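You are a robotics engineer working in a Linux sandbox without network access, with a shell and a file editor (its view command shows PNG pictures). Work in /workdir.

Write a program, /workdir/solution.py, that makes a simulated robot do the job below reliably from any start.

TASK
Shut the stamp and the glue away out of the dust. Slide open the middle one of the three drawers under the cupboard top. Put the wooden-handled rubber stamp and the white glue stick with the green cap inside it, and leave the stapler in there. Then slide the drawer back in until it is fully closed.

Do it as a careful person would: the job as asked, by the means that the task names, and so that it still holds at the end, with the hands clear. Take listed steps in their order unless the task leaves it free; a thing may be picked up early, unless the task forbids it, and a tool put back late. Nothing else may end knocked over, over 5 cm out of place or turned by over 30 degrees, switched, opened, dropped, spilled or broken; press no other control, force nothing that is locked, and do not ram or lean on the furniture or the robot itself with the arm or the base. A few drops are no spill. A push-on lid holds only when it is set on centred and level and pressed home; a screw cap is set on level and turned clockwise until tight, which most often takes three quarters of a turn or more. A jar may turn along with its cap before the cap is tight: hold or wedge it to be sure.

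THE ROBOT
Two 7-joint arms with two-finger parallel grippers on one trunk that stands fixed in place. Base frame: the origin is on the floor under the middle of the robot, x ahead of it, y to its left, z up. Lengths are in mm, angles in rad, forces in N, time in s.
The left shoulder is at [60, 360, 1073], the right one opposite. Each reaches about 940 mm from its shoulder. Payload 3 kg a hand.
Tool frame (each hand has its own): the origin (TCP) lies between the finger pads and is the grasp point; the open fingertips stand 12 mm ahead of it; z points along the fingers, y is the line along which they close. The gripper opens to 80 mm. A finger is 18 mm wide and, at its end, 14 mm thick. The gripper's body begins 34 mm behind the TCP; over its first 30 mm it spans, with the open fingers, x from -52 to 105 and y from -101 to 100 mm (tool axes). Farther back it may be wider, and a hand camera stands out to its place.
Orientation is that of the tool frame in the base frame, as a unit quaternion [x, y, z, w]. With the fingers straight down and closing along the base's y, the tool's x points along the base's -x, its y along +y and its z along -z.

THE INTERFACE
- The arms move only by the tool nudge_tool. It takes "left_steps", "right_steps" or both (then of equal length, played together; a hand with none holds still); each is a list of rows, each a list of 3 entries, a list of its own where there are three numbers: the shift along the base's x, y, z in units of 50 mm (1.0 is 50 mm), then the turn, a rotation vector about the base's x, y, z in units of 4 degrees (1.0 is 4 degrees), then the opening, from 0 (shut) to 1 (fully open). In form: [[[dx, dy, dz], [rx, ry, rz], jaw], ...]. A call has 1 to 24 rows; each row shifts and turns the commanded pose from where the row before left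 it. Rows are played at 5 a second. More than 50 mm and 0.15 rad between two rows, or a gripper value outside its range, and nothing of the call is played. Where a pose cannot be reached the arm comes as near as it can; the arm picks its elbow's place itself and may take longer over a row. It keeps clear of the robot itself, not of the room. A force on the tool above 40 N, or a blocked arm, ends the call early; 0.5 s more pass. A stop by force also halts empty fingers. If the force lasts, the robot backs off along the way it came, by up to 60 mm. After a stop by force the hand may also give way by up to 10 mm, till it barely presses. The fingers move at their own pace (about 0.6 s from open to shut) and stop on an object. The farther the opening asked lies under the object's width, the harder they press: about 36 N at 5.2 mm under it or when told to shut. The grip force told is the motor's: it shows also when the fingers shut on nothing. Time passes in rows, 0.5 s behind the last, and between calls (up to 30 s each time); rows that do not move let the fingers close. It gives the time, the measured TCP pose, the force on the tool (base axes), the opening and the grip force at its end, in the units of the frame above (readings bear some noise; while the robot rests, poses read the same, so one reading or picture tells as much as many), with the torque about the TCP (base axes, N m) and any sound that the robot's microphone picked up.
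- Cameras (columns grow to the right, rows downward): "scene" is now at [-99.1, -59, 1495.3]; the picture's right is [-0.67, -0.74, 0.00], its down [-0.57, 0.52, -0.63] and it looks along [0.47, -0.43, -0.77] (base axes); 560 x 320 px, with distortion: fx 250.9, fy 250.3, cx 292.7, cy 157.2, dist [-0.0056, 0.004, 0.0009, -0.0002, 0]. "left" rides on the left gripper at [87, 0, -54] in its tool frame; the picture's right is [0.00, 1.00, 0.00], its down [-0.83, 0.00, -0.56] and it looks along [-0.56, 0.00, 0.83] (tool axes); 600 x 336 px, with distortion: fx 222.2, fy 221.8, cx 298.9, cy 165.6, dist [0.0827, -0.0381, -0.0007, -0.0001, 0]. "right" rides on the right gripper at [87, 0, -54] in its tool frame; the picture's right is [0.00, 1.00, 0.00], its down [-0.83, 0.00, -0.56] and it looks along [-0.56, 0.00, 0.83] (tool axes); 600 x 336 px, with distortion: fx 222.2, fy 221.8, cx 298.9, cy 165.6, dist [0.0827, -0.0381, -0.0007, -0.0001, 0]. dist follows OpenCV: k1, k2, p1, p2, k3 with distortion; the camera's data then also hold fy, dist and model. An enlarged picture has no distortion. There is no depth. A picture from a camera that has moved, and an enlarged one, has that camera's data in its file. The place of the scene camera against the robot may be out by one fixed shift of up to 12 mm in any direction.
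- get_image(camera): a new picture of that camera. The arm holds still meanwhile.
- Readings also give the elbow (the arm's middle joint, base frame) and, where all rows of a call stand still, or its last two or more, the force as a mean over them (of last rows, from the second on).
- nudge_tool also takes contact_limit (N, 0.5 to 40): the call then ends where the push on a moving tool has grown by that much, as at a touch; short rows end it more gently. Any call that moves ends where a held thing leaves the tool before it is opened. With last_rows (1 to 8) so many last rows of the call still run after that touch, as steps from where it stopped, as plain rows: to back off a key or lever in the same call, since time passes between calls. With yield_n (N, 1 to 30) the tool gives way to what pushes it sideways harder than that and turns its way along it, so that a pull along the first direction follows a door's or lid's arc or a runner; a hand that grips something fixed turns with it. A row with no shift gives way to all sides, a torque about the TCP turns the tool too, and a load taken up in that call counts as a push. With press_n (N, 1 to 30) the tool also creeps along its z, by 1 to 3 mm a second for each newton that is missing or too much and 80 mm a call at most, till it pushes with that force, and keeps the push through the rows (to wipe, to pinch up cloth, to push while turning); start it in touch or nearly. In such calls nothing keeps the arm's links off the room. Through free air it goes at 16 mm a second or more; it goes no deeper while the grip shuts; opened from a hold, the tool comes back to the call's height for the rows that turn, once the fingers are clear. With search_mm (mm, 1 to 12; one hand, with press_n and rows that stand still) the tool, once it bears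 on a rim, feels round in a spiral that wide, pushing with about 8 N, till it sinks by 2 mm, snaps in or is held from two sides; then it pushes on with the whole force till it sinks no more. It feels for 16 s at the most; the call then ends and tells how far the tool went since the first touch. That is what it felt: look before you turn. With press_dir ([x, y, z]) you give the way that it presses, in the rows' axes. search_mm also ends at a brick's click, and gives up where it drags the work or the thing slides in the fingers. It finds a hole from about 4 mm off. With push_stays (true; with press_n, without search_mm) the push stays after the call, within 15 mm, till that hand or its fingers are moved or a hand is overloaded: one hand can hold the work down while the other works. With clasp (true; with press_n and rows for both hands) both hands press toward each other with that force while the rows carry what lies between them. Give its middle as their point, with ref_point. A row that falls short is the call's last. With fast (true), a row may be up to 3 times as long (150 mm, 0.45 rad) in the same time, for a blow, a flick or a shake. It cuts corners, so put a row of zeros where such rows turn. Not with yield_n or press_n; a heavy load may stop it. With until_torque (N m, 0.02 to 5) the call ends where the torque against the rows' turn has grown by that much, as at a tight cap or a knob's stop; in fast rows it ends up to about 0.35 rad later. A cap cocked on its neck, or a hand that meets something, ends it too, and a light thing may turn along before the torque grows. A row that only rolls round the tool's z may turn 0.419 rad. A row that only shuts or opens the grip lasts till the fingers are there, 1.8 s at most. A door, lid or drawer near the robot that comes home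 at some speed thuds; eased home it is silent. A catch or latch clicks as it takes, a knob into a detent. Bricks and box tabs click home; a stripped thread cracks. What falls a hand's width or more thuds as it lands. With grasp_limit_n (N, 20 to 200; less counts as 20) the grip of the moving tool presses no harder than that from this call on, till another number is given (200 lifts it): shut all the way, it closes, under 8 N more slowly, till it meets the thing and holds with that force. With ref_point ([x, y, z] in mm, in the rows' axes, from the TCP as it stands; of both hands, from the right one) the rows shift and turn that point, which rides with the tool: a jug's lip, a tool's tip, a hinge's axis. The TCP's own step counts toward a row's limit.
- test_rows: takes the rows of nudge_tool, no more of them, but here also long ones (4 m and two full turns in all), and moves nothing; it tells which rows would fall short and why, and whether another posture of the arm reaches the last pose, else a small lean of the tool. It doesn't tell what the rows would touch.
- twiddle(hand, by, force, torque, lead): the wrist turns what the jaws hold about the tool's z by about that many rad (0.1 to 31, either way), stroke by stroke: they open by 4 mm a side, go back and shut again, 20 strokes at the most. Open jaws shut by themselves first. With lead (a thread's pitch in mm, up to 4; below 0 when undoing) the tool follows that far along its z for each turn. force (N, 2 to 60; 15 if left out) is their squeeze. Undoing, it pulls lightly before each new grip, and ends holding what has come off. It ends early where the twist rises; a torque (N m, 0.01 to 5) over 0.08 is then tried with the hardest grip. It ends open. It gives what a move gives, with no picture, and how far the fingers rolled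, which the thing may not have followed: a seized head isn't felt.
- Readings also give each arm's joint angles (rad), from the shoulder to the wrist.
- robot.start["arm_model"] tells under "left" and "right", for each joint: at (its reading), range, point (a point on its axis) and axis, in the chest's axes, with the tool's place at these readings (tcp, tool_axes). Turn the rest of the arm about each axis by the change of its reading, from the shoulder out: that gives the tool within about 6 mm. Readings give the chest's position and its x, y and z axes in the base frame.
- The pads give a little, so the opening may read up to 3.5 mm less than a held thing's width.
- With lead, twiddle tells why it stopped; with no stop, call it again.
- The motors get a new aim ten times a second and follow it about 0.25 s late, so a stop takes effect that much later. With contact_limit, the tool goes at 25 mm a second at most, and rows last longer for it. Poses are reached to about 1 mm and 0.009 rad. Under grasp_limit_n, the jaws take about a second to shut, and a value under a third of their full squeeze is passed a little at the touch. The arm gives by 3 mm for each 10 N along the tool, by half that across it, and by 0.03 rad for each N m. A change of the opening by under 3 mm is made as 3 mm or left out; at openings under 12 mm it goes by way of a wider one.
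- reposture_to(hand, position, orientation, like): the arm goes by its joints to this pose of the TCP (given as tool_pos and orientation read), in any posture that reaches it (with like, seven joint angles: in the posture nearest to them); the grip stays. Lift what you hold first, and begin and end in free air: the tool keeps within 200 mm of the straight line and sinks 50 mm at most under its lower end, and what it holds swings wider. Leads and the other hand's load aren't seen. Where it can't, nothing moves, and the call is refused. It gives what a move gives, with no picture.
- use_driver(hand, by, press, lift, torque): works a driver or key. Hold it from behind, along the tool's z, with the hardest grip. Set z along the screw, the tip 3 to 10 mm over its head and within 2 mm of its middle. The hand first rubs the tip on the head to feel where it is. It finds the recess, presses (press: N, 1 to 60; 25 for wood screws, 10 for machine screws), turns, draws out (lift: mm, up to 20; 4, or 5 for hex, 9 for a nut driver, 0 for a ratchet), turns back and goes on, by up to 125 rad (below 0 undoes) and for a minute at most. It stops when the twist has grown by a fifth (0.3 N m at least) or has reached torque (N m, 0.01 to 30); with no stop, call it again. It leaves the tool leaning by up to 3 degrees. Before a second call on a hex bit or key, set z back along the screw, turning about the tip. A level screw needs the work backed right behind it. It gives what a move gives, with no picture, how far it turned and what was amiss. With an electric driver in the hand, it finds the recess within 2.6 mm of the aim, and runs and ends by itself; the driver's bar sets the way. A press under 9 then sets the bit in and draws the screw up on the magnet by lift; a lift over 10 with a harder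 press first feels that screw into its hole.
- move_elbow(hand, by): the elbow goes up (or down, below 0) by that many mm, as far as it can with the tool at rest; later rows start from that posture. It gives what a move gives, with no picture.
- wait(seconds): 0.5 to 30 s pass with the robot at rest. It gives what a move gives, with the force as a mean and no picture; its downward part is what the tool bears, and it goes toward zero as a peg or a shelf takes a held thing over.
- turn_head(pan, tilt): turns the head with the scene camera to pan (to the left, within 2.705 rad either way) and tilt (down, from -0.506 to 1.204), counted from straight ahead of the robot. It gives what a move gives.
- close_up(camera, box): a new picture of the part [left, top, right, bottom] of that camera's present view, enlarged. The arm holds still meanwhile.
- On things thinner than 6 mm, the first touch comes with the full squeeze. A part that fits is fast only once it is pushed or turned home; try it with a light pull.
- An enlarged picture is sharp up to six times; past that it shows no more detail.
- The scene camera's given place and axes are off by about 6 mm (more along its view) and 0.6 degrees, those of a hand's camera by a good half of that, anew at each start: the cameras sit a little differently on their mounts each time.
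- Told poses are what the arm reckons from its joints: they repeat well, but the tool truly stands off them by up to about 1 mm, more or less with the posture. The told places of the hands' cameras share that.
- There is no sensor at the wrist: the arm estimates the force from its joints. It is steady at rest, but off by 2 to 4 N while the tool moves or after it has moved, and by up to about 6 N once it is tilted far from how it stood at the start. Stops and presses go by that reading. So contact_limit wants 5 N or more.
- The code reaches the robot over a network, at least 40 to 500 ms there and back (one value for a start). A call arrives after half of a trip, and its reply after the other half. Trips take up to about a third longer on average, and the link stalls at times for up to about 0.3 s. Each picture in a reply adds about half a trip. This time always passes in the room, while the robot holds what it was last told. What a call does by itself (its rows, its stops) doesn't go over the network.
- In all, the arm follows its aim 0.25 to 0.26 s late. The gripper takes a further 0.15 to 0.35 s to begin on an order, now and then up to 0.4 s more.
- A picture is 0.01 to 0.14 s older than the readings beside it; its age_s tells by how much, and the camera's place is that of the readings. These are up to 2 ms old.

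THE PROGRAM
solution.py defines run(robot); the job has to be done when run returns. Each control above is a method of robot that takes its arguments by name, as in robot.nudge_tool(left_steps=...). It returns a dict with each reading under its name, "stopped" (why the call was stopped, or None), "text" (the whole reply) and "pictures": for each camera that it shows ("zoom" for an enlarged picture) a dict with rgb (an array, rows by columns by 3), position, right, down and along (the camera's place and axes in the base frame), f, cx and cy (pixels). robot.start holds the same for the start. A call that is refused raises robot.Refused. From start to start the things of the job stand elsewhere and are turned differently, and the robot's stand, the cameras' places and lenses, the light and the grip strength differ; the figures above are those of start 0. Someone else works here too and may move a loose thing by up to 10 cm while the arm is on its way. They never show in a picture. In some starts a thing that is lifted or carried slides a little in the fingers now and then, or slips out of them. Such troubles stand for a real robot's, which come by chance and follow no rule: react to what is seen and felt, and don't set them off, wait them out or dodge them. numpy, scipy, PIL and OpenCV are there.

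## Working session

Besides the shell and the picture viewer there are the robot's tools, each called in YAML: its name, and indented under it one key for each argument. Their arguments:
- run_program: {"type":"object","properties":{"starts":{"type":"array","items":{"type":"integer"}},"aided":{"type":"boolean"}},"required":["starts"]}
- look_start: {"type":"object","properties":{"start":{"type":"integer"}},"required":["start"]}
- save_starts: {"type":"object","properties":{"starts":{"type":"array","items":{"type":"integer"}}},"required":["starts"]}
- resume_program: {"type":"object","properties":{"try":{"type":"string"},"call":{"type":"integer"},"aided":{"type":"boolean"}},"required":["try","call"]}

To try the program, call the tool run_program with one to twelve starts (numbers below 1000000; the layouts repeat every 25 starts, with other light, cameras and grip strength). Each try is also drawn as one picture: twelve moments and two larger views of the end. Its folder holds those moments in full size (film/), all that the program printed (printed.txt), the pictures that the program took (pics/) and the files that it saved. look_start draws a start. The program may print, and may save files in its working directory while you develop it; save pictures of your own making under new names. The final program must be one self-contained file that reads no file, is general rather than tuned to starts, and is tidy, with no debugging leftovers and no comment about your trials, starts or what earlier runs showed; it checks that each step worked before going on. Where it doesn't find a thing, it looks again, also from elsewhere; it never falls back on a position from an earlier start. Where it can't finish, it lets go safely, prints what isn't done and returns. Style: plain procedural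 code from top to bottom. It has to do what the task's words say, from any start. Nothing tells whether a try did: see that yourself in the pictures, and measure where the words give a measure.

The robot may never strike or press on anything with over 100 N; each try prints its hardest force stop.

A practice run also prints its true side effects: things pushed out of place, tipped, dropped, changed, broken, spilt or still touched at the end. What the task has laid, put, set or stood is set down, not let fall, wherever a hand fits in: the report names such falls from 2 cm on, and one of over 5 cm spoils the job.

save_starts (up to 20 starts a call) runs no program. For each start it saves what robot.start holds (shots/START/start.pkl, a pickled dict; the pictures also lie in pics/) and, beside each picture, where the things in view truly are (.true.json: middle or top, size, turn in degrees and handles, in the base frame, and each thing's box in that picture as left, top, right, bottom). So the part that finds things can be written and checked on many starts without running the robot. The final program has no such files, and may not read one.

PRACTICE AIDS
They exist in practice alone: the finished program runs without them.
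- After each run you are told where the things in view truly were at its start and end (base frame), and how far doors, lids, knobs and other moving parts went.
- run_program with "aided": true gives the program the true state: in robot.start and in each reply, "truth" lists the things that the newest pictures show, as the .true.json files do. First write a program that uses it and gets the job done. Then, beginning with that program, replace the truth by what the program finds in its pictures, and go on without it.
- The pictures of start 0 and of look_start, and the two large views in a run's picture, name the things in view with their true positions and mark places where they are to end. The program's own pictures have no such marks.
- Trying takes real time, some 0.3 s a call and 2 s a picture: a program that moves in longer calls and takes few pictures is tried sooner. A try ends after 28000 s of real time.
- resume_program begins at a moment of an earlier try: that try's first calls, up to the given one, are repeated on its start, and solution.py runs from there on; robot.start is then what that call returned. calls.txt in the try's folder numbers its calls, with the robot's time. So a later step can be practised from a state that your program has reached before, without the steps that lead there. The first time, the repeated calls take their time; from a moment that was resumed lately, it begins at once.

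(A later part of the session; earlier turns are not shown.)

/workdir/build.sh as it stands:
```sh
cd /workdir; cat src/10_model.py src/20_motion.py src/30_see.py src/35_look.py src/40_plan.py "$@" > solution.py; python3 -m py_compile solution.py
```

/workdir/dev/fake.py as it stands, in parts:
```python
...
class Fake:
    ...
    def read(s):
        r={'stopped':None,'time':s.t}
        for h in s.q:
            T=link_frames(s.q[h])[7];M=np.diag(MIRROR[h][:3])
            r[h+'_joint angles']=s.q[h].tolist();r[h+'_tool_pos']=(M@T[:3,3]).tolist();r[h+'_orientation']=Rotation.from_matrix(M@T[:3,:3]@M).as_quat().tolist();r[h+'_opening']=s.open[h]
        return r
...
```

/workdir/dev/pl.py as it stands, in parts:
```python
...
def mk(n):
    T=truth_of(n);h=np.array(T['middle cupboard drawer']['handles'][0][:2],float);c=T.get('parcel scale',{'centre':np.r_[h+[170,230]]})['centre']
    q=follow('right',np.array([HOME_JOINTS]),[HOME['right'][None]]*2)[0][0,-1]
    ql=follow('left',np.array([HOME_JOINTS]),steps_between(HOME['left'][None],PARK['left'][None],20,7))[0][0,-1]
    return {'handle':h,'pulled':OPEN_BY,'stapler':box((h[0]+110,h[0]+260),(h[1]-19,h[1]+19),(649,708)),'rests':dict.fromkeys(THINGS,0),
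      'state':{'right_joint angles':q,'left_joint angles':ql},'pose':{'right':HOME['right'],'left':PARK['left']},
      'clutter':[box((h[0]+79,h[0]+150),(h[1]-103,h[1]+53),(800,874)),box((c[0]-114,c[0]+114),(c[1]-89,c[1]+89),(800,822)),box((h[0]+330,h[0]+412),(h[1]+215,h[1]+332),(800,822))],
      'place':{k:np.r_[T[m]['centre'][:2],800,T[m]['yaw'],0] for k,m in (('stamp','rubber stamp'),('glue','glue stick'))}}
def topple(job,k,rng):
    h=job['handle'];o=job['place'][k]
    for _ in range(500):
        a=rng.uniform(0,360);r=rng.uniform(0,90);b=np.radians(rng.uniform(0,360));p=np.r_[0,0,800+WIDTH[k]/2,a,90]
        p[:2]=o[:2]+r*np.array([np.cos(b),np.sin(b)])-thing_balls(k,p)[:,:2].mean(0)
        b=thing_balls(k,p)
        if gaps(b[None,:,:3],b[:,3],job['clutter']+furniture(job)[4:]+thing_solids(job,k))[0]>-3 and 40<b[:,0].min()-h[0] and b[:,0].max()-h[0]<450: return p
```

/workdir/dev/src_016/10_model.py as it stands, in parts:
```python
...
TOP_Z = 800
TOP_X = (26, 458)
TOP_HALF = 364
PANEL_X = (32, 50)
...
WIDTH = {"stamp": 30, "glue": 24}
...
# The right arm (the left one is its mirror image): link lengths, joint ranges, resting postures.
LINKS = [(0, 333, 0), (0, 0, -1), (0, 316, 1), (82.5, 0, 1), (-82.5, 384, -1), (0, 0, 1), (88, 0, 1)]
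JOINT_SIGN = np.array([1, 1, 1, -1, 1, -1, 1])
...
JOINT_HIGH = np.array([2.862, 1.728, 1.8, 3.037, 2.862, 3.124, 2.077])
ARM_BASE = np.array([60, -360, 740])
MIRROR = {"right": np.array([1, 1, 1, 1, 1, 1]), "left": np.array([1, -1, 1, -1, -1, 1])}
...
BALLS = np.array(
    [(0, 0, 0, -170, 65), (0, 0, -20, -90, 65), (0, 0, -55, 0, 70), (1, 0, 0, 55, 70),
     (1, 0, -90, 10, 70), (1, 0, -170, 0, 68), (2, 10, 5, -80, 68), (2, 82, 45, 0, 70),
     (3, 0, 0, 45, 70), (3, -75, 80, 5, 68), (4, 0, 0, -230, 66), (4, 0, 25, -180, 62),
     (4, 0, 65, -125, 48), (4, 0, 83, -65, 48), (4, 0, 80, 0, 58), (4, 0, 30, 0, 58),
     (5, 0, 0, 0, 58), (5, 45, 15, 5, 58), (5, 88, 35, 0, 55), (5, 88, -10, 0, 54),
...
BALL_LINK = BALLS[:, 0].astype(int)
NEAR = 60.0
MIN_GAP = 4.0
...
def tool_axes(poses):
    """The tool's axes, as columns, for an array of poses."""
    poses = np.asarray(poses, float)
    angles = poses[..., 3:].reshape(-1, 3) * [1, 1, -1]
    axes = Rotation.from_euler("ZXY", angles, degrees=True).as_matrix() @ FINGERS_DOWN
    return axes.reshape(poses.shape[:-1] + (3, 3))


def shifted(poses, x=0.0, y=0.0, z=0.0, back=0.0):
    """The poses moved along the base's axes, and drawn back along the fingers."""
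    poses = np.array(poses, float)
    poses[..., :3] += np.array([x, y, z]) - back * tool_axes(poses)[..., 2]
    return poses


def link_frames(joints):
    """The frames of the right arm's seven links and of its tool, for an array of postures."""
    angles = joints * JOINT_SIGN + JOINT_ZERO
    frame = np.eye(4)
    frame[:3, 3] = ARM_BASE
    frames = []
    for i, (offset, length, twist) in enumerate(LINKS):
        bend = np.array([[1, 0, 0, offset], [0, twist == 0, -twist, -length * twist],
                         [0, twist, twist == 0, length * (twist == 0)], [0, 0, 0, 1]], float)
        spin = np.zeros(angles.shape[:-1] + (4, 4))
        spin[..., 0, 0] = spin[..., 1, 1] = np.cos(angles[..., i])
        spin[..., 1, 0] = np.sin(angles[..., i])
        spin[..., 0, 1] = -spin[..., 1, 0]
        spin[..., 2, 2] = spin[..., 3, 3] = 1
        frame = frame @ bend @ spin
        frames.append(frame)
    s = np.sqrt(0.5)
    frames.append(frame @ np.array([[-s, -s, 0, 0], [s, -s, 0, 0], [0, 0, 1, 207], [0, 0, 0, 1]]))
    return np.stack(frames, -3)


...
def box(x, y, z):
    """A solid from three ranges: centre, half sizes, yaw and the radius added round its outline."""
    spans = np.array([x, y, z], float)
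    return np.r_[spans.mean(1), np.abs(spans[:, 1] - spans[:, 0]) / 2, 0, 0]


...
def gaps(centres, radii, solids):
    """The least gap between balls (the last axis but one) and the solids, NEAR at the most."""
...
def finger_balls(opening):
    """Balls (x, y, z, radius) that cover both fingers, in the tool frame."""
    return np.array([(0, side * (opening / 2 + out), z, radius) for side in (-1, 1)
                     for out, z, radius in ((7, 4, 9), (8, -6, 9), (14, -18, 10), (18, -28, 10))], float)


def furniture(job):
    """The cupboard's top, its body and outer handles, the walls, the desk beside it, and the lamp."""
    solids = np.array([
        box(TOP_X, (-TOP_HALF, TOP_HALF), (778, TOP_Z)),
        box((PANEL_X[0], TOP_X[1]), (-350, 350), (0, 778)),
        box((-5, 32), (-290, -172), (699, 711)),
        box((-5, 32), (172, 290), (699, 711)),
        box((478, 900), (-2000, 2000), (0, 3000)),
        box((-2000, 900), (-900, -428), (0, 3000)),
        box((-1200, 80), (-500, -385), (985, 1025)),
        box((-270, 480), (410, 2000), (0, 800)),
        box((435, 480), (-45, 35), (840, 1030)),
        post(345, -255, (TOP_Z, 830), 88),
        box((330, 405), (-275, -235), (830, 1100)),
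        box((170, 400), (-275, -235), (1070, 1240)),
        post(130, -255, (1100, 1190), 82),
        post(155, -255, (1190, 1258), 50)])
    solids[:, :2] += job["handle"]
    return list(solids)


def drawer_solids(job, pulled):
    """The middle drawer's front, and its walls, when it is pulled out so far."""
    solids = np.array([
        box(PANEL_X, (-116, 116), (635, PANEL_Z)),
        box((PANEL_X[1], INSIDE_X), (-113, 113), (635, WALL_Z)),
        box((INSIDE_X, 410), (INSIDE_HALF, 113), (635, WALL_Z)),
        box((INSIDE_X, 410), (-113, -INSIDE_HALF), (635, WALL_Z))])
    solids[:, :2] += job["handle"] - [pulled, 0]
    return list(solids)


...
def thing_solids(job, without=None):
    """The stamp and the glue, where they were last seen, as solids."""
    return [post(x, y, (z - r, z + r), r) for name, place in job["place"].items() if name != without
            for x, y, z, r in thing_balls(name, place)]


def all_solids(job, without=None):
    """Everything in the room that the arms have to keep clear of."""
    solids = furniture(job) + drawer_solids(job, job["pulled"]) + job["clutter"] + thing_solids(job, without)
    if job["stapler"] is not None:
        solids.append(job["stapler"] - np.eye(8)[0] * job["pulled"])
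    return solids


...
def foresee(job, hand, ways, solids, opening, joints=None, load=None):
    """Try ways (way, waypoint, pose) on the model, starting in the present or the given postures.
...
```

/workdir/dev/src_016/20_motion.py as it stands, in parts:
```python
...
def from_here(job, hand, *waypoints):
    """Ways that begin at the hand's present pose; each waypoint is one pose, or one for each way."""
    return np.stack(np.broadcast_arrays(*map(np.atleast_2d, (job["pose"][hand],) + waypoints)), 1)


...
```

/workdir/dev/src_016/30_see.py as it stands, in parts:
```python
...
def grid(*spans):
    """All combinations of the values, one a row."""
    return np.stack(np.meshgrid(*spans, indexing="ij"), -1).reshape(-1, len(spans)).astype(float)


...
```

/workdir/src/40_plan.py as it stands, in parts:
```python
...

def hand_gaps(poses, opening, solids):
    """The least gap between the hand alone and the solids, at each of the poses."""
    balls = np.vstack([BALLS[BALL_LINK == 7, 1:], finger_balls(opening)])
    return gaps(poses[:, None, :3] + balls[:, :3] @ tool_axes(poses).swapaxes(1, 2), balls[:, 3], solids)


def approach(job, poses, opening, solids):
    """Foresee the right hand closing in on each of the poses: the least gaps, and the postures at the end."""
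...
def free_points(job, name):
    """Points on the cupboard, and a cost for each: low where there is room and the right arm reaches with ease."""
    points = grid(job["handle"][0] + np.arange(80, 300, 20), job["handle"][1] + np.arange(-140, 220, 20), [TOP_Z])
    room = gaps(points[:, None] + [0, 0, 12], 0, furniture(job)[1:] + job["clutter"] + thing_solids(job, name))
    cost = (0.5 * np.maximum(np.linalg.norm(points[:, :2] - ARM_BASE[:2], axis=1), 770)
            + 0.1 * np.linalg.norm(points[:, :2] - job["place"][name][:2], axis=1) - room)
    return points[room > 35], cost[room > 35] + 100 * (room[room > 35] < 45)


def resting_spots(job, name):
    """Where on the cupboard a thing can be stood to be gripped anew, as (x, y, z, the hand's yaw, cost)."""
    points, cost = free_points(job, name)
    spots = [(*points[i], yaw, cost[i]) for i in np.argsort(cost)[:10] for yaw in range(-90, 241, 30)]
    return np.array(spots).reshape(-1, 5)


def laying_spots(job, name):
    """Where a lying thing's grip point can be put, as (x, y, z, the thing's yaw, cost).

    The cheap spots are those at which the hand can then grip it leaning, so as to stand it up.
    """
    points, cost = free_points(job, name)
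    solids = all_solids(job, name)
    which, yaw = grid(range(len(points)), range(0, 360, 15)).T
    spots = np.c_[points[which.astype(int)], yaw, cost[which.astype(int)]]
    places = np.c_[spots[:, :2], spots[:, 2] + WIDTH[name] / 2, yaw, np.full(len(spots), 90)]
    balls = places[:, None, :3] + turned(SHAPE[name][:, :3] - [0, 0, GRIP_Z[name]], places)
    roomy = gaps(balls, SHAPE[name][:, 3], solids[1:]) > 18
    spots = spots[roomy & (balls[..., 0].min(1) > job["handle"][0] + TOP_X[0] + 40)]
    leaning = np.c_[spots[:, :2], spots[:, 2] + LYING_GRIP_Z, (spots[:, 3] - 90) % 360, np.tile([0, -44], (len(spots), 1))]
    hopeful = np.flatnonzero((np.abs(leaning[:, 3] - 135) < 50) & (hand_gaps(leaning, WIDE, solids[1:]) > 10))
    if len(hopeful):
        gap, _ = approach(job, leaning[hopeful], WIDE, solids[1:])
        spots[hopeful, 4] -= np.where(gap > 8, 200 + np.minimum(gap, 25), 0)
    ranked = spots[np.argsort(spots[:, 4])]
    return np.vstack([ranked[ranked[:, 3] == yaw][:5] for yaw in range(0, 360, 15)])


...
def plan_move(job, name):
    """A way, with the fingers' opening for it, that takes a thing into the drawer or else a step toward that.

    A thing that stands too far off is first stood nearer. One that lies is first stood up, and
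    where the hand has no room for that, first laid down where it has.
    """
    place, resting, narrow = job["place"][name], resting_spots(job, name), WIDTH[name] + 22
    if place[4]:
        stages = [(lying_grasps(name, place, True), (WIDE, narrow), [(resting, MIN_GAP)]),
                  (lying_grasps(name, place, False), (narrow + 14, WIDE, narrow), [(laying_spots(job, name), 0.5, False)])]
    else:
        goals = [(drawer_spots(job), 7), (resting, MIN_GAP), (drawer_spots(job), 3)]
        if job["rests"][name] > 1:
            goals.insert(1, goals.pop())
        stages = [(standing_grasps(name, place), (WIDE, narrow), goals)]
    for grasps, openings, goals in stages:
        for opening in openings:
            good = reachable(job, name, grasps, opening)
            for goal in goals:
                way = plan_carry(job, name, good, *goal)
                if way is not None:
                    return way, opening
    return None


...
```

```bash
cd /workdir; python3 - <<'EOF'
s=open('src/10_model.py').read()
s=s.replace('''def furniture(job):
    """The cupboard's top, its body and outer handles, the walls, the desk beside it, and the lamp."""
    solids = np.array([
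        box(TOP_X, (-TOP_HALF, TOP_HALF), (778, TOP_Z)),
        box((PANEL_X[0], TOP_X[1]), (-350, 350), (0, 778)),
        box((-5, 32), (-290, -172), (699, 711)),
        box((-5, 32), (172, 290), (699, 711)),
        box((478''','''def surroundings(job):
    """The walls round the cupboard with what hangs on them, the desk beside it, and the lamp."""
    solids = np.array([
        box((478''')
s=s.replace('''def drawer_solids(''','''def furniture(job):
    """The cupboard's top, its body and outer handles, and its surroundings."""
    solids = np.array([
        box(TOP_X, (-TOP_HALF, TOP_HALF), (778, TOP_Z)),
        box((PANEL_X[0], TOP_X[1]), (-350, 350), (0, 778)),
        box((-5, 32), (-290, -172), (699, 711)),
        box((-5, 32), (172, 290), (699, 711))])
    solids[:, :2] += job["handle"]
    return list(solids) + surroundings(job)


def drawer_solids(''')
open('src/10_model.py','w').write(s)
s=open('src/35_look.py').read()
s=s.replace("furniture(job)[1:]","surroundings(job)");open('src/35_look.py','w').write(s)
s=open('src/40_plan.py').read()
s=s.replace("furniture(job)[1:]","surroundings(job)")
s=s.replace('''    solids = all_solids(job, name)
    which, yaw = grid''','''    solids = surroundings(job) + job["clutter"] + thing_solids(job, name)
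    which, yaw = grid''').replace("solids[1:]","solids")
open('src/40_plan.py','w').write(s)
EOF
sed -i 's/furniture(job)\[4:\]/surroundings(job)/' dev/pl.py dev/smoke.py
export OMP_NUM_THREADS=1; time (timeout 560 python3 dev/p4.py 0 > /tmp/a 2>&1 & timeout 560 python3 dev/p4.py 1 >/tmp/b 2>&1; wait); cat /tmp/a; echo; cat /tmp/b
```

```text
1 glue [287.  12.] 80 759 lay(o60,s0,y-9,r0,t0) lay(o60,s0,y-95,r0,t0) stand(o76,s0,y87,r0,t-40) in 7s
2 stamp [329. 144.] 188 886 lay(o66,s15,y203,r8,t-24) lay(o66,s0,y-54,r0,t8) lay(o66,s0,y119,r0,t-8) lay(o66,s0,y119,r0,t-8) lay(o66,s0,y121,r0,t-8) lay(o66,s0,y120,r0,t-8) LOOP 14s
2 glue [359.  27.] 279 889 lay(o60,s0,y189,r0,t-16) lay(o60,s0,y107,r0,t-8) lay(o60,s15,y115,r0,t-16) lay(o60,s15,y-66,r0,t16) lay(o60,s0,y104,r0,t-16) lay(o60,s0,y106,r0,t-16) LOOP 17s
3 stamp [270. -33.] 129 839 lay(o66,s0,y204,r8,t-24) lay(o66,s0,y44,r0,t8) lay(o66,s0,y137,r0,t8) lay(o66,s0,y195,r0,t-8) lay(o66,s0,y120,r0,t-8) lay(o66,s0,y-88,r0,t8) LOOP 9s
3 glue [238.  26.] 155 812 lay(o76,s-45,y201,r0,t-8) lay(o60,s0,y166,r0,t-16) lay(o60,s0,y111,r0,t-16) lay(o60,s0,y-83,r0,t8) lay(o60,s0,y-86,r0,t8) lay(o60,s0,y-90,r0,t8) LOOP 12s
5 stamp [ 256. -129.] 67 726 lay(o66,s15,y83,r0,t0) lay(o66,s0,y-78,r0,t0) stand(o76,s0,y109,r0,t-48) in 7s
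6 stamp [263.  -6.] 257 761 lay(o66,s0,y167,r0,t0) lay(o66,s0,y105,r0,t0) lay(o66,s0,y-72,r0,t0) lay(o66,s0,y-78,r0,t0) lay(o66,s0,y-73,r0,t0) lay(o66,s0,y-79,r0,t0) LOOP 17s
7 stamp [273. -34.] 269 812 lay(o66,s0,y180,r0,t0) lay(o66,s0,y181,r0,t0) lay(o66,s0,y181,r0,t0) lay(o66,s0,y178,r0,t0) lay(o66,s0,y179,r0,t0) lay(o66,s0,y182,r0,t0) LOOP 8s
7 glue [385.  68.] 135 947 FAIL 2s
8 stamp [215.  50.] 257 733 lay(o66,s0,y-12,r0,t-16) lay(o66,s0,y-78,r0,t0) lay(o66,s0,y-73,r0,t0) lay(o66,s0,y-72,r0,t0) stand(o76,s0,y105,r0,t-40) in 11s
8 glue [323. -27.] 273 814 lay(o60,s0,y183,r0,t0) lay(o60,s0,y-77,r0,t0) lay(o60,s0,y-81,r0,t0) stand(o76,s0,y100,r0,t-32) in 13s
10 stamp [287. -38.] 359 809 lay(o66,s0,y119,r0,t-8) lay(o66,s0,y120,r0,t8) lay(o66,s0,y-59,r0,t8) lay(o66,s0,y-59,r0,t8) lay(o66,s0,y-60,r0,t8) lay(o66,s0,y122,r0,t-8) LOOP 13s
10 glue [376.  16.] 336 904 FAIL 3s
14 stamp [242.  21.] 315 715 lay(o66,s0,y196,r0,t0) lay(o66,s0,y88,r0,t0) lay(o66,s0,y-96,r0,t0) stand(o76,s0,y94,r0,t-48) in 11s
15 stamp [232. -13.] 113 856 FAIL 3s
17 stamp [307. 145.] 88 865 FAIL 2s
17 glue [ 166. -128.] 178 685 lay(o60,s0,y-91,r-8,t16) lay(o60,s0,y-85,r0,t24) lay(o60,s0,y-76,r0,t8) lay(o60,s0,y-73,r0,t8) lay(o60,s0,y-76,r0,t16) lay(o60,s0,y-72,r0,t16) LOOP 20s
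18 stamp [259.  12.] 81 798 lay(o66,s0,y172,r0,t-16) lay(o66,s0,y163,r0,t0) lay(o66,s0,y168,r0,t0) lay(o66,s0,y168,r0,t0) lay(o66,s0,y163,r0,t0) lay(o66,s0,y164,r0,t0) LOOP 7s
18 glue [207. -82.] 121 730 lay(o60,s0,y31,r0,t-8) lay(o60,s0,y208,r0,t0) lay(o60,s0,y30,r0,t-8) lay(o60,s0,y208,r0,t0) lay(o60,s0,y207,r0,t0) lay(o60,s0,y207,r0,t0) LOOP 10s
19 stamp [261.  23.] 272 767 lay(o66,s0,y182,r0,t0) lay(o66,s0,y-76,r0,t0) lay(o66,s0,y-74,r0,t0) lay(o66,s0,y-77,r0,t0) lay(o66,s0,y-75,r0,t0) lay(o66,s0,y110,r0,t-8) LOOP 19s
19 glue [197.  31.] 213 709 lay(o60,s30,y153,r0,t0) lay(o60,s0,y100,r0,t0) stand(o76,s0,y109,r0,t-40) in 7s
[15  0  6 13  3  2  1]

2 stamp [379. 158.] 192 938 FAIL 2s
2 glue [332.  83.] 15 874 lay(o76,s-45,y60,r-8,t32) lay(o60,s0,y211,r0,t-24) lay(o60,s0,y-74,r0,t24) lay(o60,s0,y-73,r0,t16) lay(o60,s0,y-75,r0,t16) lay(o60,s0,y105,r0,t-24) LOOP 24s
3 stamp [287. -47.] 239 856 lay(o66,s0,y164,r0,t-8) lay(o66,s0,y-94,r0,t8) lay(o66,s0,y-93,r0,t8) lay(o66,s0,y-93,r0,t8) lay(o66,s0,y-93,r0,t8) lay(o66,s0,y-91,r0,t8) LOOP 7s
3 glue [212.   9.] 76 784 lay(o60,s-0,y166,r0,t-16) lay(o60,s0,y106,r0,t-16) lay(o60,s0,y-83,r0,t8) lay(o60,s0,y-87,r0,t8) lay(o60,s0,y-92,r0,t8) lay(o60,s0,y-88,r0,t8) LOOP 11s
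5 stamp [ 204. -148.] 30 673 lay(o66,s15,y46,r8,t-16) lay(o66,s0,y102,r0,t0) stand(o76,s0,y106,r0,t-48) in 8s
6 stamp [200. -19.] 224 696 lay(o66,s-15,y210,r0,t0) lay(o66,s0,y105,r0,t0) lay(o66,s0,y-73,r0,t8) lay(o66,s0,y-80,r0,t0) lay(o66,s0,y-76,r0,t0) lay(o66,s0,y-75,r0,t0) LOOP 19s
6 glue [100. 180.] 260 692 lay(o60,s-45,y-55,r-8,t16) lay(o60,s0,y-68,r0,t0) stand(o76,s0,y119,r0,t-48) in 4s
7 stamp [243.  17.] 208 796 lay(o66,s0,y148,r0,t0) lay(o66,s0,y150,r0,t0) lay(o66,s0,y144,r0,t0) lay(o66,s0,y209,r8,t0) lay(o66,s0,y179,r8,t0) lay(o66,s0,y138,r0,t-16) LOOP 7s
7 glue [272.  90.] 277 848 lay(o60,s0,y188,r0,t-8) lay(o60,s0,y196,r0,t0) lay(o60,s0,y190,r0,t0) lay(o60,s0,y198,r0,t0) lay(o60,s0,y199,r0,t0) lay(o60,s0,y197,r0,t0) LOOP 8s
8 stamp [216.  31.] 134 727 lay(o66,s0,y45,r0,t0) lay(o66,s0,y103,r0,t0) lay(o66,s0,y-77,r0,t0) lay(o66,s0,y-78,r0,t0) lay(o66,s0,y-75,r0,t0) lay(o66,s0,y-79,r0,t0) LOOP 15s
8 glue [327.  14.] 212 827 lay(o60,s15,y138,r0,t-16) lay(o60,s0,y100,r0,t0) stand(o76,s0,y109,r0,t-40) in 6s
10 stamp [283.  18.] 24 812 lay(o66,s0,y129,r0,t-16) lay(o66,s15,y71,r0,t0) lay(o66,s0,y-50,r0,t8) lay(o66,s0,y121,r0,t-8) lay(o66,s0,y120,r0,t-8) lay(o66,s0,y-62,r0,t8) LOOP 11s
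10 glue [330. -29.] 205 853 lay(o60,s15,y131,r0,t-32) lay(o60,s0,y108,r0,t-16) lay(o60,s0,y107,r0,t-16) lay(o60,s15,y115,r0,t-16) lay(o60,s0,y-76,r0,t24) lay(o60,s0,y105,r0,t-16) LOOP 19s
15 stamp [216. -48.] 80 837 FAIL 2s
17 stamp [336. 173.] 254 902 lay(o66,s0,y165,r0,t-32) lay(o66,s0,y-62,r0,t8) lay(o66,s0,y-63,r0,t8) lay(o66,s0,y120,r0,t-8) lay(o66,s0,y-55,r0,t8) lay(o66,s0,y120,r0,t-8) LOOP 13s
17 glue [ 193. -146.] 156 712 lay(o60,s30,y-83,r8,t16) lay(o60,s15,y117,r0,t-8) lay(o60,s0,y-70,r0,t16) lay(o60,s0,y109,r0,t-16) lay(o60,s0,y-74,r0,t8) lay(o60,s0,y106,r0,t-16) LOOP 20s
18 stamp [244.  92.] 256 804 lay(o66,s45,y-58,r0,t8) lay(o66,s0,y207,r0,t0) lay(o66,s0,y60,r0,t0) lay(o66,s0,y166,r0,t0) lay(o66,s0,y161,r0,t0) lay(o66,s0,y163,r0,t0) LOOP 9s
18 glue [175. -86.] 22 698 lay(o60,s0,y113,r0,t-8) lay(o60,s0,y135,r0,t0) stand(o76,s0,y147,r0,t8) in 5s
19 stamp [315.  16.] 185 817 lay(o66,s15,y200,r0,t0) lay(o66,s0,y-77,r0,t0) lay(o66,s0,y-79,r0,t0) stand(o76,s0,y110,r0,t-40) in 10s
[14  0  6 15  4  1]
real	4m32.808s
user	8m40.806s
sys	0m17.897s
```

```bash
cd /workdir; cat > dev/p5.py <<'EOF'
exec(open('/workdir/dev/pl.py').read())
# where can a thing be stood with a strong tilt (hand-only + arm from home)?
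for n in map(int,sys.argv[1:]):
    job=mk(n);job['place']={};h=job['handle'];solids=all_solids(job)
    for z in (858,876):
      for tilt in (36,42,50,-58):
        g=grid(h[0]+np.arange(60,340,30),h[1]+np.arange(-300,240,30),[z],np.arange(-90,241,30),[0],[tilt])
        g=g[(hand_gaps(g,48,solids)>4)&(gaps(g[:,None,:3]*[1,1,0]+[0,0,812],0,surroundings(job)+job['clutter'])>35)]
        if not len(g): print(n,tilt,'none');continue
        gap,j=foresee(job,'right',from_here(job,'right',shifted(g,z=105),g),solids,48)
        g=g[gap.min(1)>4]
        print(n,h,z,tilt,{int(y):int((g[:,3]==y).sum()) for y in np.arange(-90,241,30)})
EOF
export OMP_NUM_THREADS=1; python3 dev/p5.py 3 6 > /tmp/a & python3 dev/p5.py 7 19 >/tmp/b; wait; cat /tmp/a; echo; cat /tmp/b
```

```text
3 [ 629. -295.] 858 36 {-90: 8, -60: 20, -30: 17, 0: 13, 30: 6, 60: 3, 90: 1, 120: 0, 150: 0, 180: 0, 210: 0, 240: 0}
3 [ 629. -295.] 858 42 {-90: 3, -60: 9, -30: 9, 0: 12, 30: 6, 60: 2, 90: 0, 120: 0, 150: 0, 180: 0, 210: 0, 240: 0}
3 [ 629. -295.] 858 50 {-90: 1, -60: 7, -30: 1, 0: 5, 30: 9, 60: 0, 90: 0, 120: 0, 150: 0, 180: 0, 210: 0, 240: 0}
3 [ 629. -295.] 858 -58 {-90: 0, -60: 0, -30: 0, 0: 0, 30: 0, 60: 0, 90: 0, 120: 4, 150: 6, 180: 3, 210: 0, 240: 0}
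3 [ 629. -295.] 876 36 {-90: 8, -60: 21, -30: 20, 0: 16, 30: 3, 60: 3, 90: 1, 120: 0, 150: 0, 180: 0, 210: 0, 240: 0}
3 [ 629. -295.] 876 42 {-90: 4, -60: 16, -30: 16, 0: 14, 30: 7, 60: 2, 90: 0, 120: 0, 150: 0, 180: 0, 210: 0, 240: 0}
3 [ 629. -295.] 876 50 {-90: 1, -60: 9, -30: 1, 0: 8, 30: 9, 60: 0, 90: 0, 120: 0, 150: 0, 180: 0, 210: 0, 240: 0}
3 [ 629. -295.] 876 -58 {-90: 0, -60: 0, -30: 0, 0: 0, 30: 0, 60: 0, 90: 4, 120: 20, 150: 9, 180: 3, 210: 0, 240: 0}
6 [ 529. -145.] 858 36 {-90: 0, -60: 23, -30: 35, 0: 37, 30: 28, 60: 28, 90: 22, 120: 12, 150: 7, 180: 4, 210: 3, 240: 0}
6 [ 529. -145.] 858 42 {-90: 0, -60: 12, -30: 27, 0: 21, 30: 25, 60: 25, 90: 18, 120: 9, 150: 6, 180: 3, 210: 1, 240: 0}
6 [ 529. -145.] 858 50 {-90: 0, -60: 5, -30: 17, 0: 5, 30: 1, 60: 19, 90: 13, 120: 3, 150: 1, 180: 0, 210: 0, 240: 0}
6 [ 529. -145.] 858 -58 {-90: 10, -60: 2, -30: 0, 0: 0, 30: 0, 60: 0, 90: 9, 120: 35, 150: 37, 180: 23, 210: 2, 240: 0}
6 [ 529. -145.] 876 36 {-90: 0, -60: 24, -30: 35, 0: 38, 30: 28, 60: 30, 90: 22, 120: 14, 150: 7, 180: 5, 210: 3, 240: 0}
6 [ 529. -145.] 876 42 {-90: 0, -60: 13, -30: 33, 0: 31, 30: 26, 60: 28, 90: 18, 120: 11, 150: 6, 180: 4, 210: 1, 240: 0}
6 [ 529. -145.] 876 50 {-90: 0, -60: 6, -30: 19, 0: 14, 30: 17, 60: 24, 90: 16, 120: 9, 150: 5, 180: 2, 210: 0, 240: 0}
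6 [ 529. -145.] 876 -58 {-90: 16, -60: 9, -30: 5, 0: 0, 30: 0, 60: 0, 90: 18, 120: 50, 150: 52, 180: 36, 210: 5, 240: 0}

7 [ 579. -145.] 858 36 {-90: 0, -60: 20, -30: 19, 0: 21, 30: 13, 60: 11, 90: 8, 120: 0, 150: 0, 180: 0, 210: 0, 240: 0}
7 [ 579. -145.] 858 42 {-90: 0, -60: 14, -30: 16, 0: 6, 30: 13, 60: 10, 90: 5, 120: 0, 150: 0, 180: 0, 210: 0, 240: 0}
7 [ 579. -145.] 858 50 {-90: 0, -60: 6, -30: 6, 0: 2, 30: 3, 60: 9, 90: 0, 120: 0, 150: 0, 180: 0, 210: 0, 240: 0}
7 [ 579. -145.] 858 -58 {-90: 0, -60: 0, -30: 0, 0: 0, 30: 0, 60: 0, 90: 2, 120: 11, 150: 12, 180: 6, 210: 0, 240: 0}
7 [ 579. -145.] 876 36 {-90: 0, -60: 20, -30: 24, 0: 22, 30: 12, 60: 13, 90: 7, 120: 2, 150: 0, 180: 1, 210: 0, 240: 0}
7 [ 579. -145.] 876 42 {-90: 0, -60: 17, -30: 20, 0: 18, 30: 14, 60: 13, 90: 5, 120: 2, 150: 0, 180: 0, 210: 0, 240: 0}
7 [ 579. -145.] 876 50 {-90: 0, -60: 9, -30: 15, 0: 3, 30: 15, 60: 12, 90: 3, 120: 1, 150: 0, 180: 0, 210: 0, 240: 0}
7 [ 579. -145.] 876 -58 {-90: 3, -60: 0, -30: 0, 0: 0, 30: 0, 60: 0, 90: 4, 120: 26, 150: 28, 180: 11, 210: 0, 240: 0}
19 [ 529. -145.] 858 36 {-90: 0, -60: 22, -30: 23, 0: 16, 30: 11, 60: 15, 90: 13, 120: 6, 150: 0, 180: 0, 210: 0, 240: 0}
19 [ 529. -145.] 858 42 {-90: 0, -60: 9, -30: 17, 0: 6, 30: 12, 60: 12, 90: 9, 120: 3, 150: 0, 180: 0, 210: 0, 240: 0}
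19 [ 529. -145.] 858 50 {-90: 0, -60: 4, -30: 9, 0: 1, 30: 0, 60: 8, 90: 4, 120: 0, 150: 0, 180: 0, 210: 0, 240: 0}
19 [ 529. -145.] 858 -58 {-90: 3, -60: 0, -30: 0, 0: 0, 30: 0, 60: 0, 90: 4, 120: 22, 150: 21, 180: 13, 210: 0, 240: 0}
19 [ 529. -145.] 876 36 {-90: 0, -60: 23, -30: 23, 0: 17, 30: 11, 60: 17, 90: 13, 120: 8, 150: 0, 180: 1, 210: 0, 240: 0}
19 [ 529. -145.] 876 42 {-90: 0, -60: 13, -30: 23, 0: 15, 30: 11, 60: 15, 90: 9, 120: 5, 150: 0, 180: 1, 210: 0, 240: 0}
19 [ 529. -145.] 876 50 {-90: 0, -60: 5, -30: 13, 0: 6, 30: 8, 60: 11, 90: 7, 120: 3, 150: 0, 180: 1, 210: 0, 240: 0}
19 [ 529. -145.] 876 -58 {-90: 6, -60: 1, -30: 0, 0: 0, 30: 0, 60: 0, 90: 13, 120: 37, 150: 32, 180: 16, 210: 0, 240: 0}
```

```bash
cd /workdir; python3 - <<'EOF'
s=open('src/40_plan.py').read()
s=s.replace('''def hand_gaps(poses, opening, solids):
    """The least gap between the hand alone and the solids, at each of the poses."""
    balls = np.vstack([BALLS[BALL_LINK == 7, 1:], finger_balls(opening)])
    return gaps(poses[:, None, :3] + balls[:, :3] @ tool_axes(poses).swapaxes(1, 2), balls[:, 3], solids)
''','''def hand_gaps(poses, opening, solids):
    """The least gap between the right hand alone and the solids; below zero at a pose too far off for the arm."""
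    balls, axes = np.vstack([BALLS[BALL_LINK == 7, 1:], finger_balls(opening)]), tool_axes(poses)
    gap = gaps(poses[:, None, :3] + balls[:, :3] @ axes.swapaxes(1, 2), balls[:, 3], solids)
    x, y, z = np.einsum("nij,ni->jn", axes, poses[:, :3] - SHOULDER)
    return np.where(np.hypot(np.hypot(x, y) - 88, z - 207) < 718, gap, -NEAR)
''')
s=s.replace('''def resting_spots(job, name):''','''def resting_spots(job, name, count):''').replace("np.argsort(cost)[:10]","np.argsort(cost)[:count]")
s=s.replace("place, resting, narrow = job[\"place\"][name], resting_spots(job, name), WIDTH[name] + 22","place, narrow = job[\"place\"][name], WIDTH[name] + 22")
s=s.replace("[(resting, MIN_GAP)]),","[(resting_spots(job, name, 200), 2)]),").replace("(resting, MIN_GAP), (drawer","(resting_spots(job, name, 10), MIN_GAP), (drawer")
s=s.replace("ARM_BASE[:2]","SHOULDER[:2]")
open('src/40_plan.py','w').write(s)
s=open('src/10_model.py').read()
s=s.replace("ARM_BASE = np.array([60, -360, 740])","SHOULDER = np.array([60, -360, 1073])").replace("frame[:3, 3] = ARM_BASE","frame[:3, 3] = SHOULDER").replace("LINKS = [(0, 333, 0),","LINKS = [(0, 0, 0),")
open('src/10_model.py','w').write(s)
EOF
sed -i 's/ARM_BASE/SHOULDER/' dev/p*.py
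export OMP_NUM_THREADS=1; time (timeout 560 python3 dev/p4.py 0 > /tmp/a 2>&1 & timeout 560 python3 dev/p4.py 1 >/tmp/b 2>&1; wait); cut -c1-150 /tmp/a; echo; cut -c1-150 /tmp/b
```

```text
3 stamp [270. -33.] 129 839 lay(o66,s0,y204,r8,t-24) lay(o66,s0,y44,r0,t8) lay(o66,s0,y137,r0,t8) lay(o66,s0,y195,r0,t-8) lay(o66,s0,y120,r0,t-8) lay(
3 glue [238.  26.] 155 812 lay(o76,s-45,y201,r0,t-8) lay(o60,s0,y166,r0,t-16) lay(o60,s0,y111,r0,t-16) lay(o60,s0,y-83,r0,t8) lay(o60,s0,y-86,r0,t8) l
7 stamp [273. -34.] 269 812 lay(o66,s0,y180,r0,t0) lay(o66,s0,y181,r0,t0) lay(o66,s0,y181,r0,t0) lay(o66,s0,y178,r0,t0) lay(o66,s0,y179,r0,t0) lay(o66
7 glue [385.  68.] 135 947 FAIL 0s
10 stamp [287. -38.] 359 809 lay(o66,s0,y119,r0,t-8) lay(o66,s0,y120,r0,t8) stand(o76,s0,y106,r0,t-48) in 6s
10 glue [376.  16.] 336 904 FAIL 1s
15 stamp [232. -13.] 113 856 FAIL 0s
17 stamp [307. 145.] 88 865 FAIL 0s
17 glue [ 166. -128.] 178 685 lay(o60,s0,y-91,r-8,t16) lay(o60,s0,y-85,r0,t24) stand(o76,s0,y104,r0,t-48) in 8s
18 stamp [259.  12.] 81 798 lay(o66,s0,y172,r0,t-16) lay(o66,s0,y163,r0,t0) lay(o66,s0,y168,r0,t0) lay(o66,s0,y168,r0,t0) lay(o66,s0,y163,r0,t0) lay(o
[ 8  0 10 20  2]

2 stamp [379. 158.] 192 938 FAIL 0s
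2 glue [332.  83.] 15 874 lay(o76,s-45,y60,r-8,t32) lay(o60,s0,y211,r0,t-24) stand(o76,s0,y106,r0,t-48) in 6s
3 stamp [287. -47.] 239 856 lay(o66,s0,y164,r0,t-8) lay(o66,s0,y-94,r0,t8) lay(o66,s0,y-93,r0,t8) lay(o66,s0,y-93,r0,t8) lay(o66,s0,y-93,r0,t8) lay(o6
3 glue [212.   9.] 76 784 lay(o60,s-0,y166,r0,t-16) lay(o60,s0,y106,r0,t-16) lay(o60,s0,y-83,r0,t8) lay(o60,s0,y-87,r0,t8) lay(o60,s0,y-92,r0,t8) lay(
7 stamp [243.  17.] 208 796 lay(o66,s0,y148,r0,t0) lay(o66,s0,y150,r0,t0) lay(o66,s0,y144,r0,t0) lay(o66,s0,y209,r8,t0) lay(o66,s0,y179,r8,t0) lay(o66
10 stamp [283.  18.] 24 812 lay(o66,s0,y129,r0,t-16) lay(o66,s15,y71,r0,t0) lay(o66,s0,y130,r0,t-8) stand(o76,s0,y106,r0,t-48) in 7s
15 stamp [216. -48.] 80 837 FAIL 0s
17 stamp [336. 173.] 254 902 lay(o66,s0,y165,r0,t-32) lay(o66,s0,y118,r0,t-8) lay(o66,s0,y117,r0,t-8) stand(o76,s0,y105,r0,t-48) in 6s
17 glue [ 193. -146.] 156 712 lay(o60,s30,y-83,r8,t16) lay(o60,s15,y117,r0,t-8) stand(o76,s0,y110,r0,t-40) in 11s
18 stamp [244.  92.] 256 804 lay(o66,s45,y-58,r0,t8) lay(o66,s0,y207,r0,t0) lay(o66,s0,y60,r0,t0) stand(o76,s0,y-14,r0,t24) in 6s
[ 5  0 10 20  2  3]
real	2m59.736s
user	5m38.630s
sys	0m10.548s
```

```bash
cd /workdir; cat > dev/p6.py <<'EOF'
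exec(open('/workdir/dev/pl.py').read())
for n in map(int,sys.argv[1:]):
    job=mk(n);job['place']={};h=job['handle'];solids=all_solids(job)
    X=np.arange(50,330,20);Y=np.arange(200,-320,-20);rows=['']*len(X)
    for z,tilt in ((818,-48),(818,32),(858,42),(858,-58)):
        g=grid(h[0]+X,h[1]+Y,[z],np.arange(-90,241,15),[0],[tilt]);ok=(hand_gaps(g,76 if z==818 else 48,solids)>2)&(gaps(g[:,None,:3]*[1,1,0]+[0,0,812],0,surroundings(job)+job['clutter'])>25)
        i=np.flatnonzero(ok)
        if z==818: gap,j=approach(job,g[i],76,solids)
        else: gap=foresee(job,'right',from_here(job,'right',shifted(g[i],z=105),g[i]),solids,48)[0].min(1)
        ok[i]=gap>2;c=ok.reshape(len(X),len(Y),-1).sum(2)
        rows=[r+''.join('.' if v==0 else str(min(v,9)) for v in cc)+'|' for r,cc in zip(rows,c)]
    print(n,h,job['clutter'][1][:2]-h,'cols y 200..-300; -48 / +32 / stand +42 / stand -58')
    for x,r in list(zip(X,rows))[::-1]: print(f'{x:3d}',r)
EOF
export OMP_NUM_THREADS=1; python3 dev/p6.py 3 15 > /tmp/a & python3 dev/p6.py 7 18 >/tmp/b; wait; cat /tmp/a /tmp/b
```

```text
3 [ 629. -295.] [161. 158.] cols y 200..-300; -48 / +32 / stand +42 / stand -58
310 ..........................|..........................|.....1344554443421........|...1.11...................|
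290 ..........................|.........1..11111.........|........5655443342........|........11.1111...........|
270 ..........................|.............111111.......|........22112222222.......|........45553332211.......|
250 ..........................|.................121......|........22..12222222......|........1.....112222......|
230 ....................1311..|..................11......|........1....111111111....|.................233......|
210 ....................113211|...................12.....|........2....111122222....|...................1......|
190 .....................13444|...................12111..|....................11....|..........................|
170 ......................5544|.....................11...|..................1.......|..........................|
150 ......................5665|.....................431..|..................11......|..........................|
130 ......................4665|....................154521|..................432.....|..........................|
110 ......................4776|..................11266543|..................3243....|..........................|
 90 ......................5776|.................132266654|..................4322222.|..........................|
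 70 ......................5776|.................444387655|.................223211221|..........................|
 50 ..........111111.....27876|..........3333456665576655|........111222234344333211|........2111111..11255....|
15 [ 679. -245.] [161. 288.] cols y 200..-300; -48 / +32 / stand +42 / stand -58
310 ..........................|..........................|..........................|..........................|
290 ..........................|..........................|..........................|..........................|
270 ..........................|..........................|..........................|..........................|
250 ...................1......|..........................|...222211.................|...111111.....11221.......|
230 ....................14322.|...1211...................|..543332111...............|..22111..........22.......|
210 ....................124432|...11...............1.....|..544344311........111....|..421.....................|
190 ....1...............115334|....................1.....|..544421..................|..531.....................|
170 ....1.................4544|.....................11...|..5444............1.......|..5311....................|
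150 ....12................4555|.....................431..|..5453............11......|..5222....................|
130 ....22................4555|....................165521|..6663............432.....|..64331...................|
110 ....321..............14666|..1211............11276543|..8883............6554....|..74451...................|
 90 ....443..............15665|..13322..........133376654|..8772............6656642.|..76652...................|
 70 ...2655............1114665|..25433..........455587665|..88852..........355566432|..96666...........1.......|
 50 ...47776422221111111116776|..475555533333466666787655|..988622333333345455544422|..97777632111111122245...3|
7 [ 579. -145.] [127. 225.] cols y 200..-300; -48 / +32 / stand +42 / stand -58
310 ..........................|......333222122222........|...345666655533321........|......1...11.1..1.........|
290 ..........................|...123433211122222........|.23455789876654322........|..11.111332323222.........|
270 ..........................|...1134322121112222.......|2335545564322223332.......|111223555555443341........|
250 ..........................|.....221.........121......|.....455532121111111......|.....4211.....1121........|
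230 ....................11....|..................11......|.....3455221..............|.....21..........2........|
210 .....................221..|..........................|.....45531................|......1...................|
190 .....................2442.|....................1.....|.....3221.................|.....11...................|
170 ......................4432|.....................1....|.....2....................|.....1....................|
150 ......................4442|.....................43...|.....1....................|.....21...................|
130 ......................4542|....................154421|..........................|.....41...................|
110 .....................14543|..................11144432|..........................|.....51...................|
 90 .....................15543|.................132222211|..........................|.....63...................|
 70 ...................1115553|.................333321...|.....1...........1........|.....86...........11......|
 50 ......15522222221111125654|......13211211234443331...|.....4.....111122332......|.....89632222221122346....|
18 [ 579. -195.] [202. 225.] cols y 200..-300; -48 / +32 / stand +42 / stand -58
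310 ..........................|......345443222222........|.....5667875665332........|.....11.231211111.........|
290 .......11.................|.....1344312222233........|.....6789987665543........|.....3445545433332........|
270 ..........................|.....22342222222222.......|.....46666323333332.......|.....55665554544433.......|
250 ..........................|.....211.........121......|.....455532111111122......|.....4311.....11224.......|
230 .....................1....|..................11......|.....455511...............|.....32..........23.......|
210 .....................221..|....................1.....|.....45551................|.....111..................|
190 .....................24441|....................1.....|.....5321.................|.....12...................|
170 ......................5653|.....................11...|.....4....................|.....21...................|
150 ......................6654|.....................43...|.....2....................|.....31...................|
130 ......................6654|....................144521|..................1.......|.....52...................|
110 .....................14654|..................11144443|..........................|.....62...................|
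 90 ......2...............5664|.................132123332|..........................|.....64...................|
 70 .....14............1..5664|......1..........34431..11|.....1...........22.......|.....87...........11......|
 50 44444696422221111111.16664|4443321121111.244453431..1|886664...1111123333221....|9999988632221111122235....|
```

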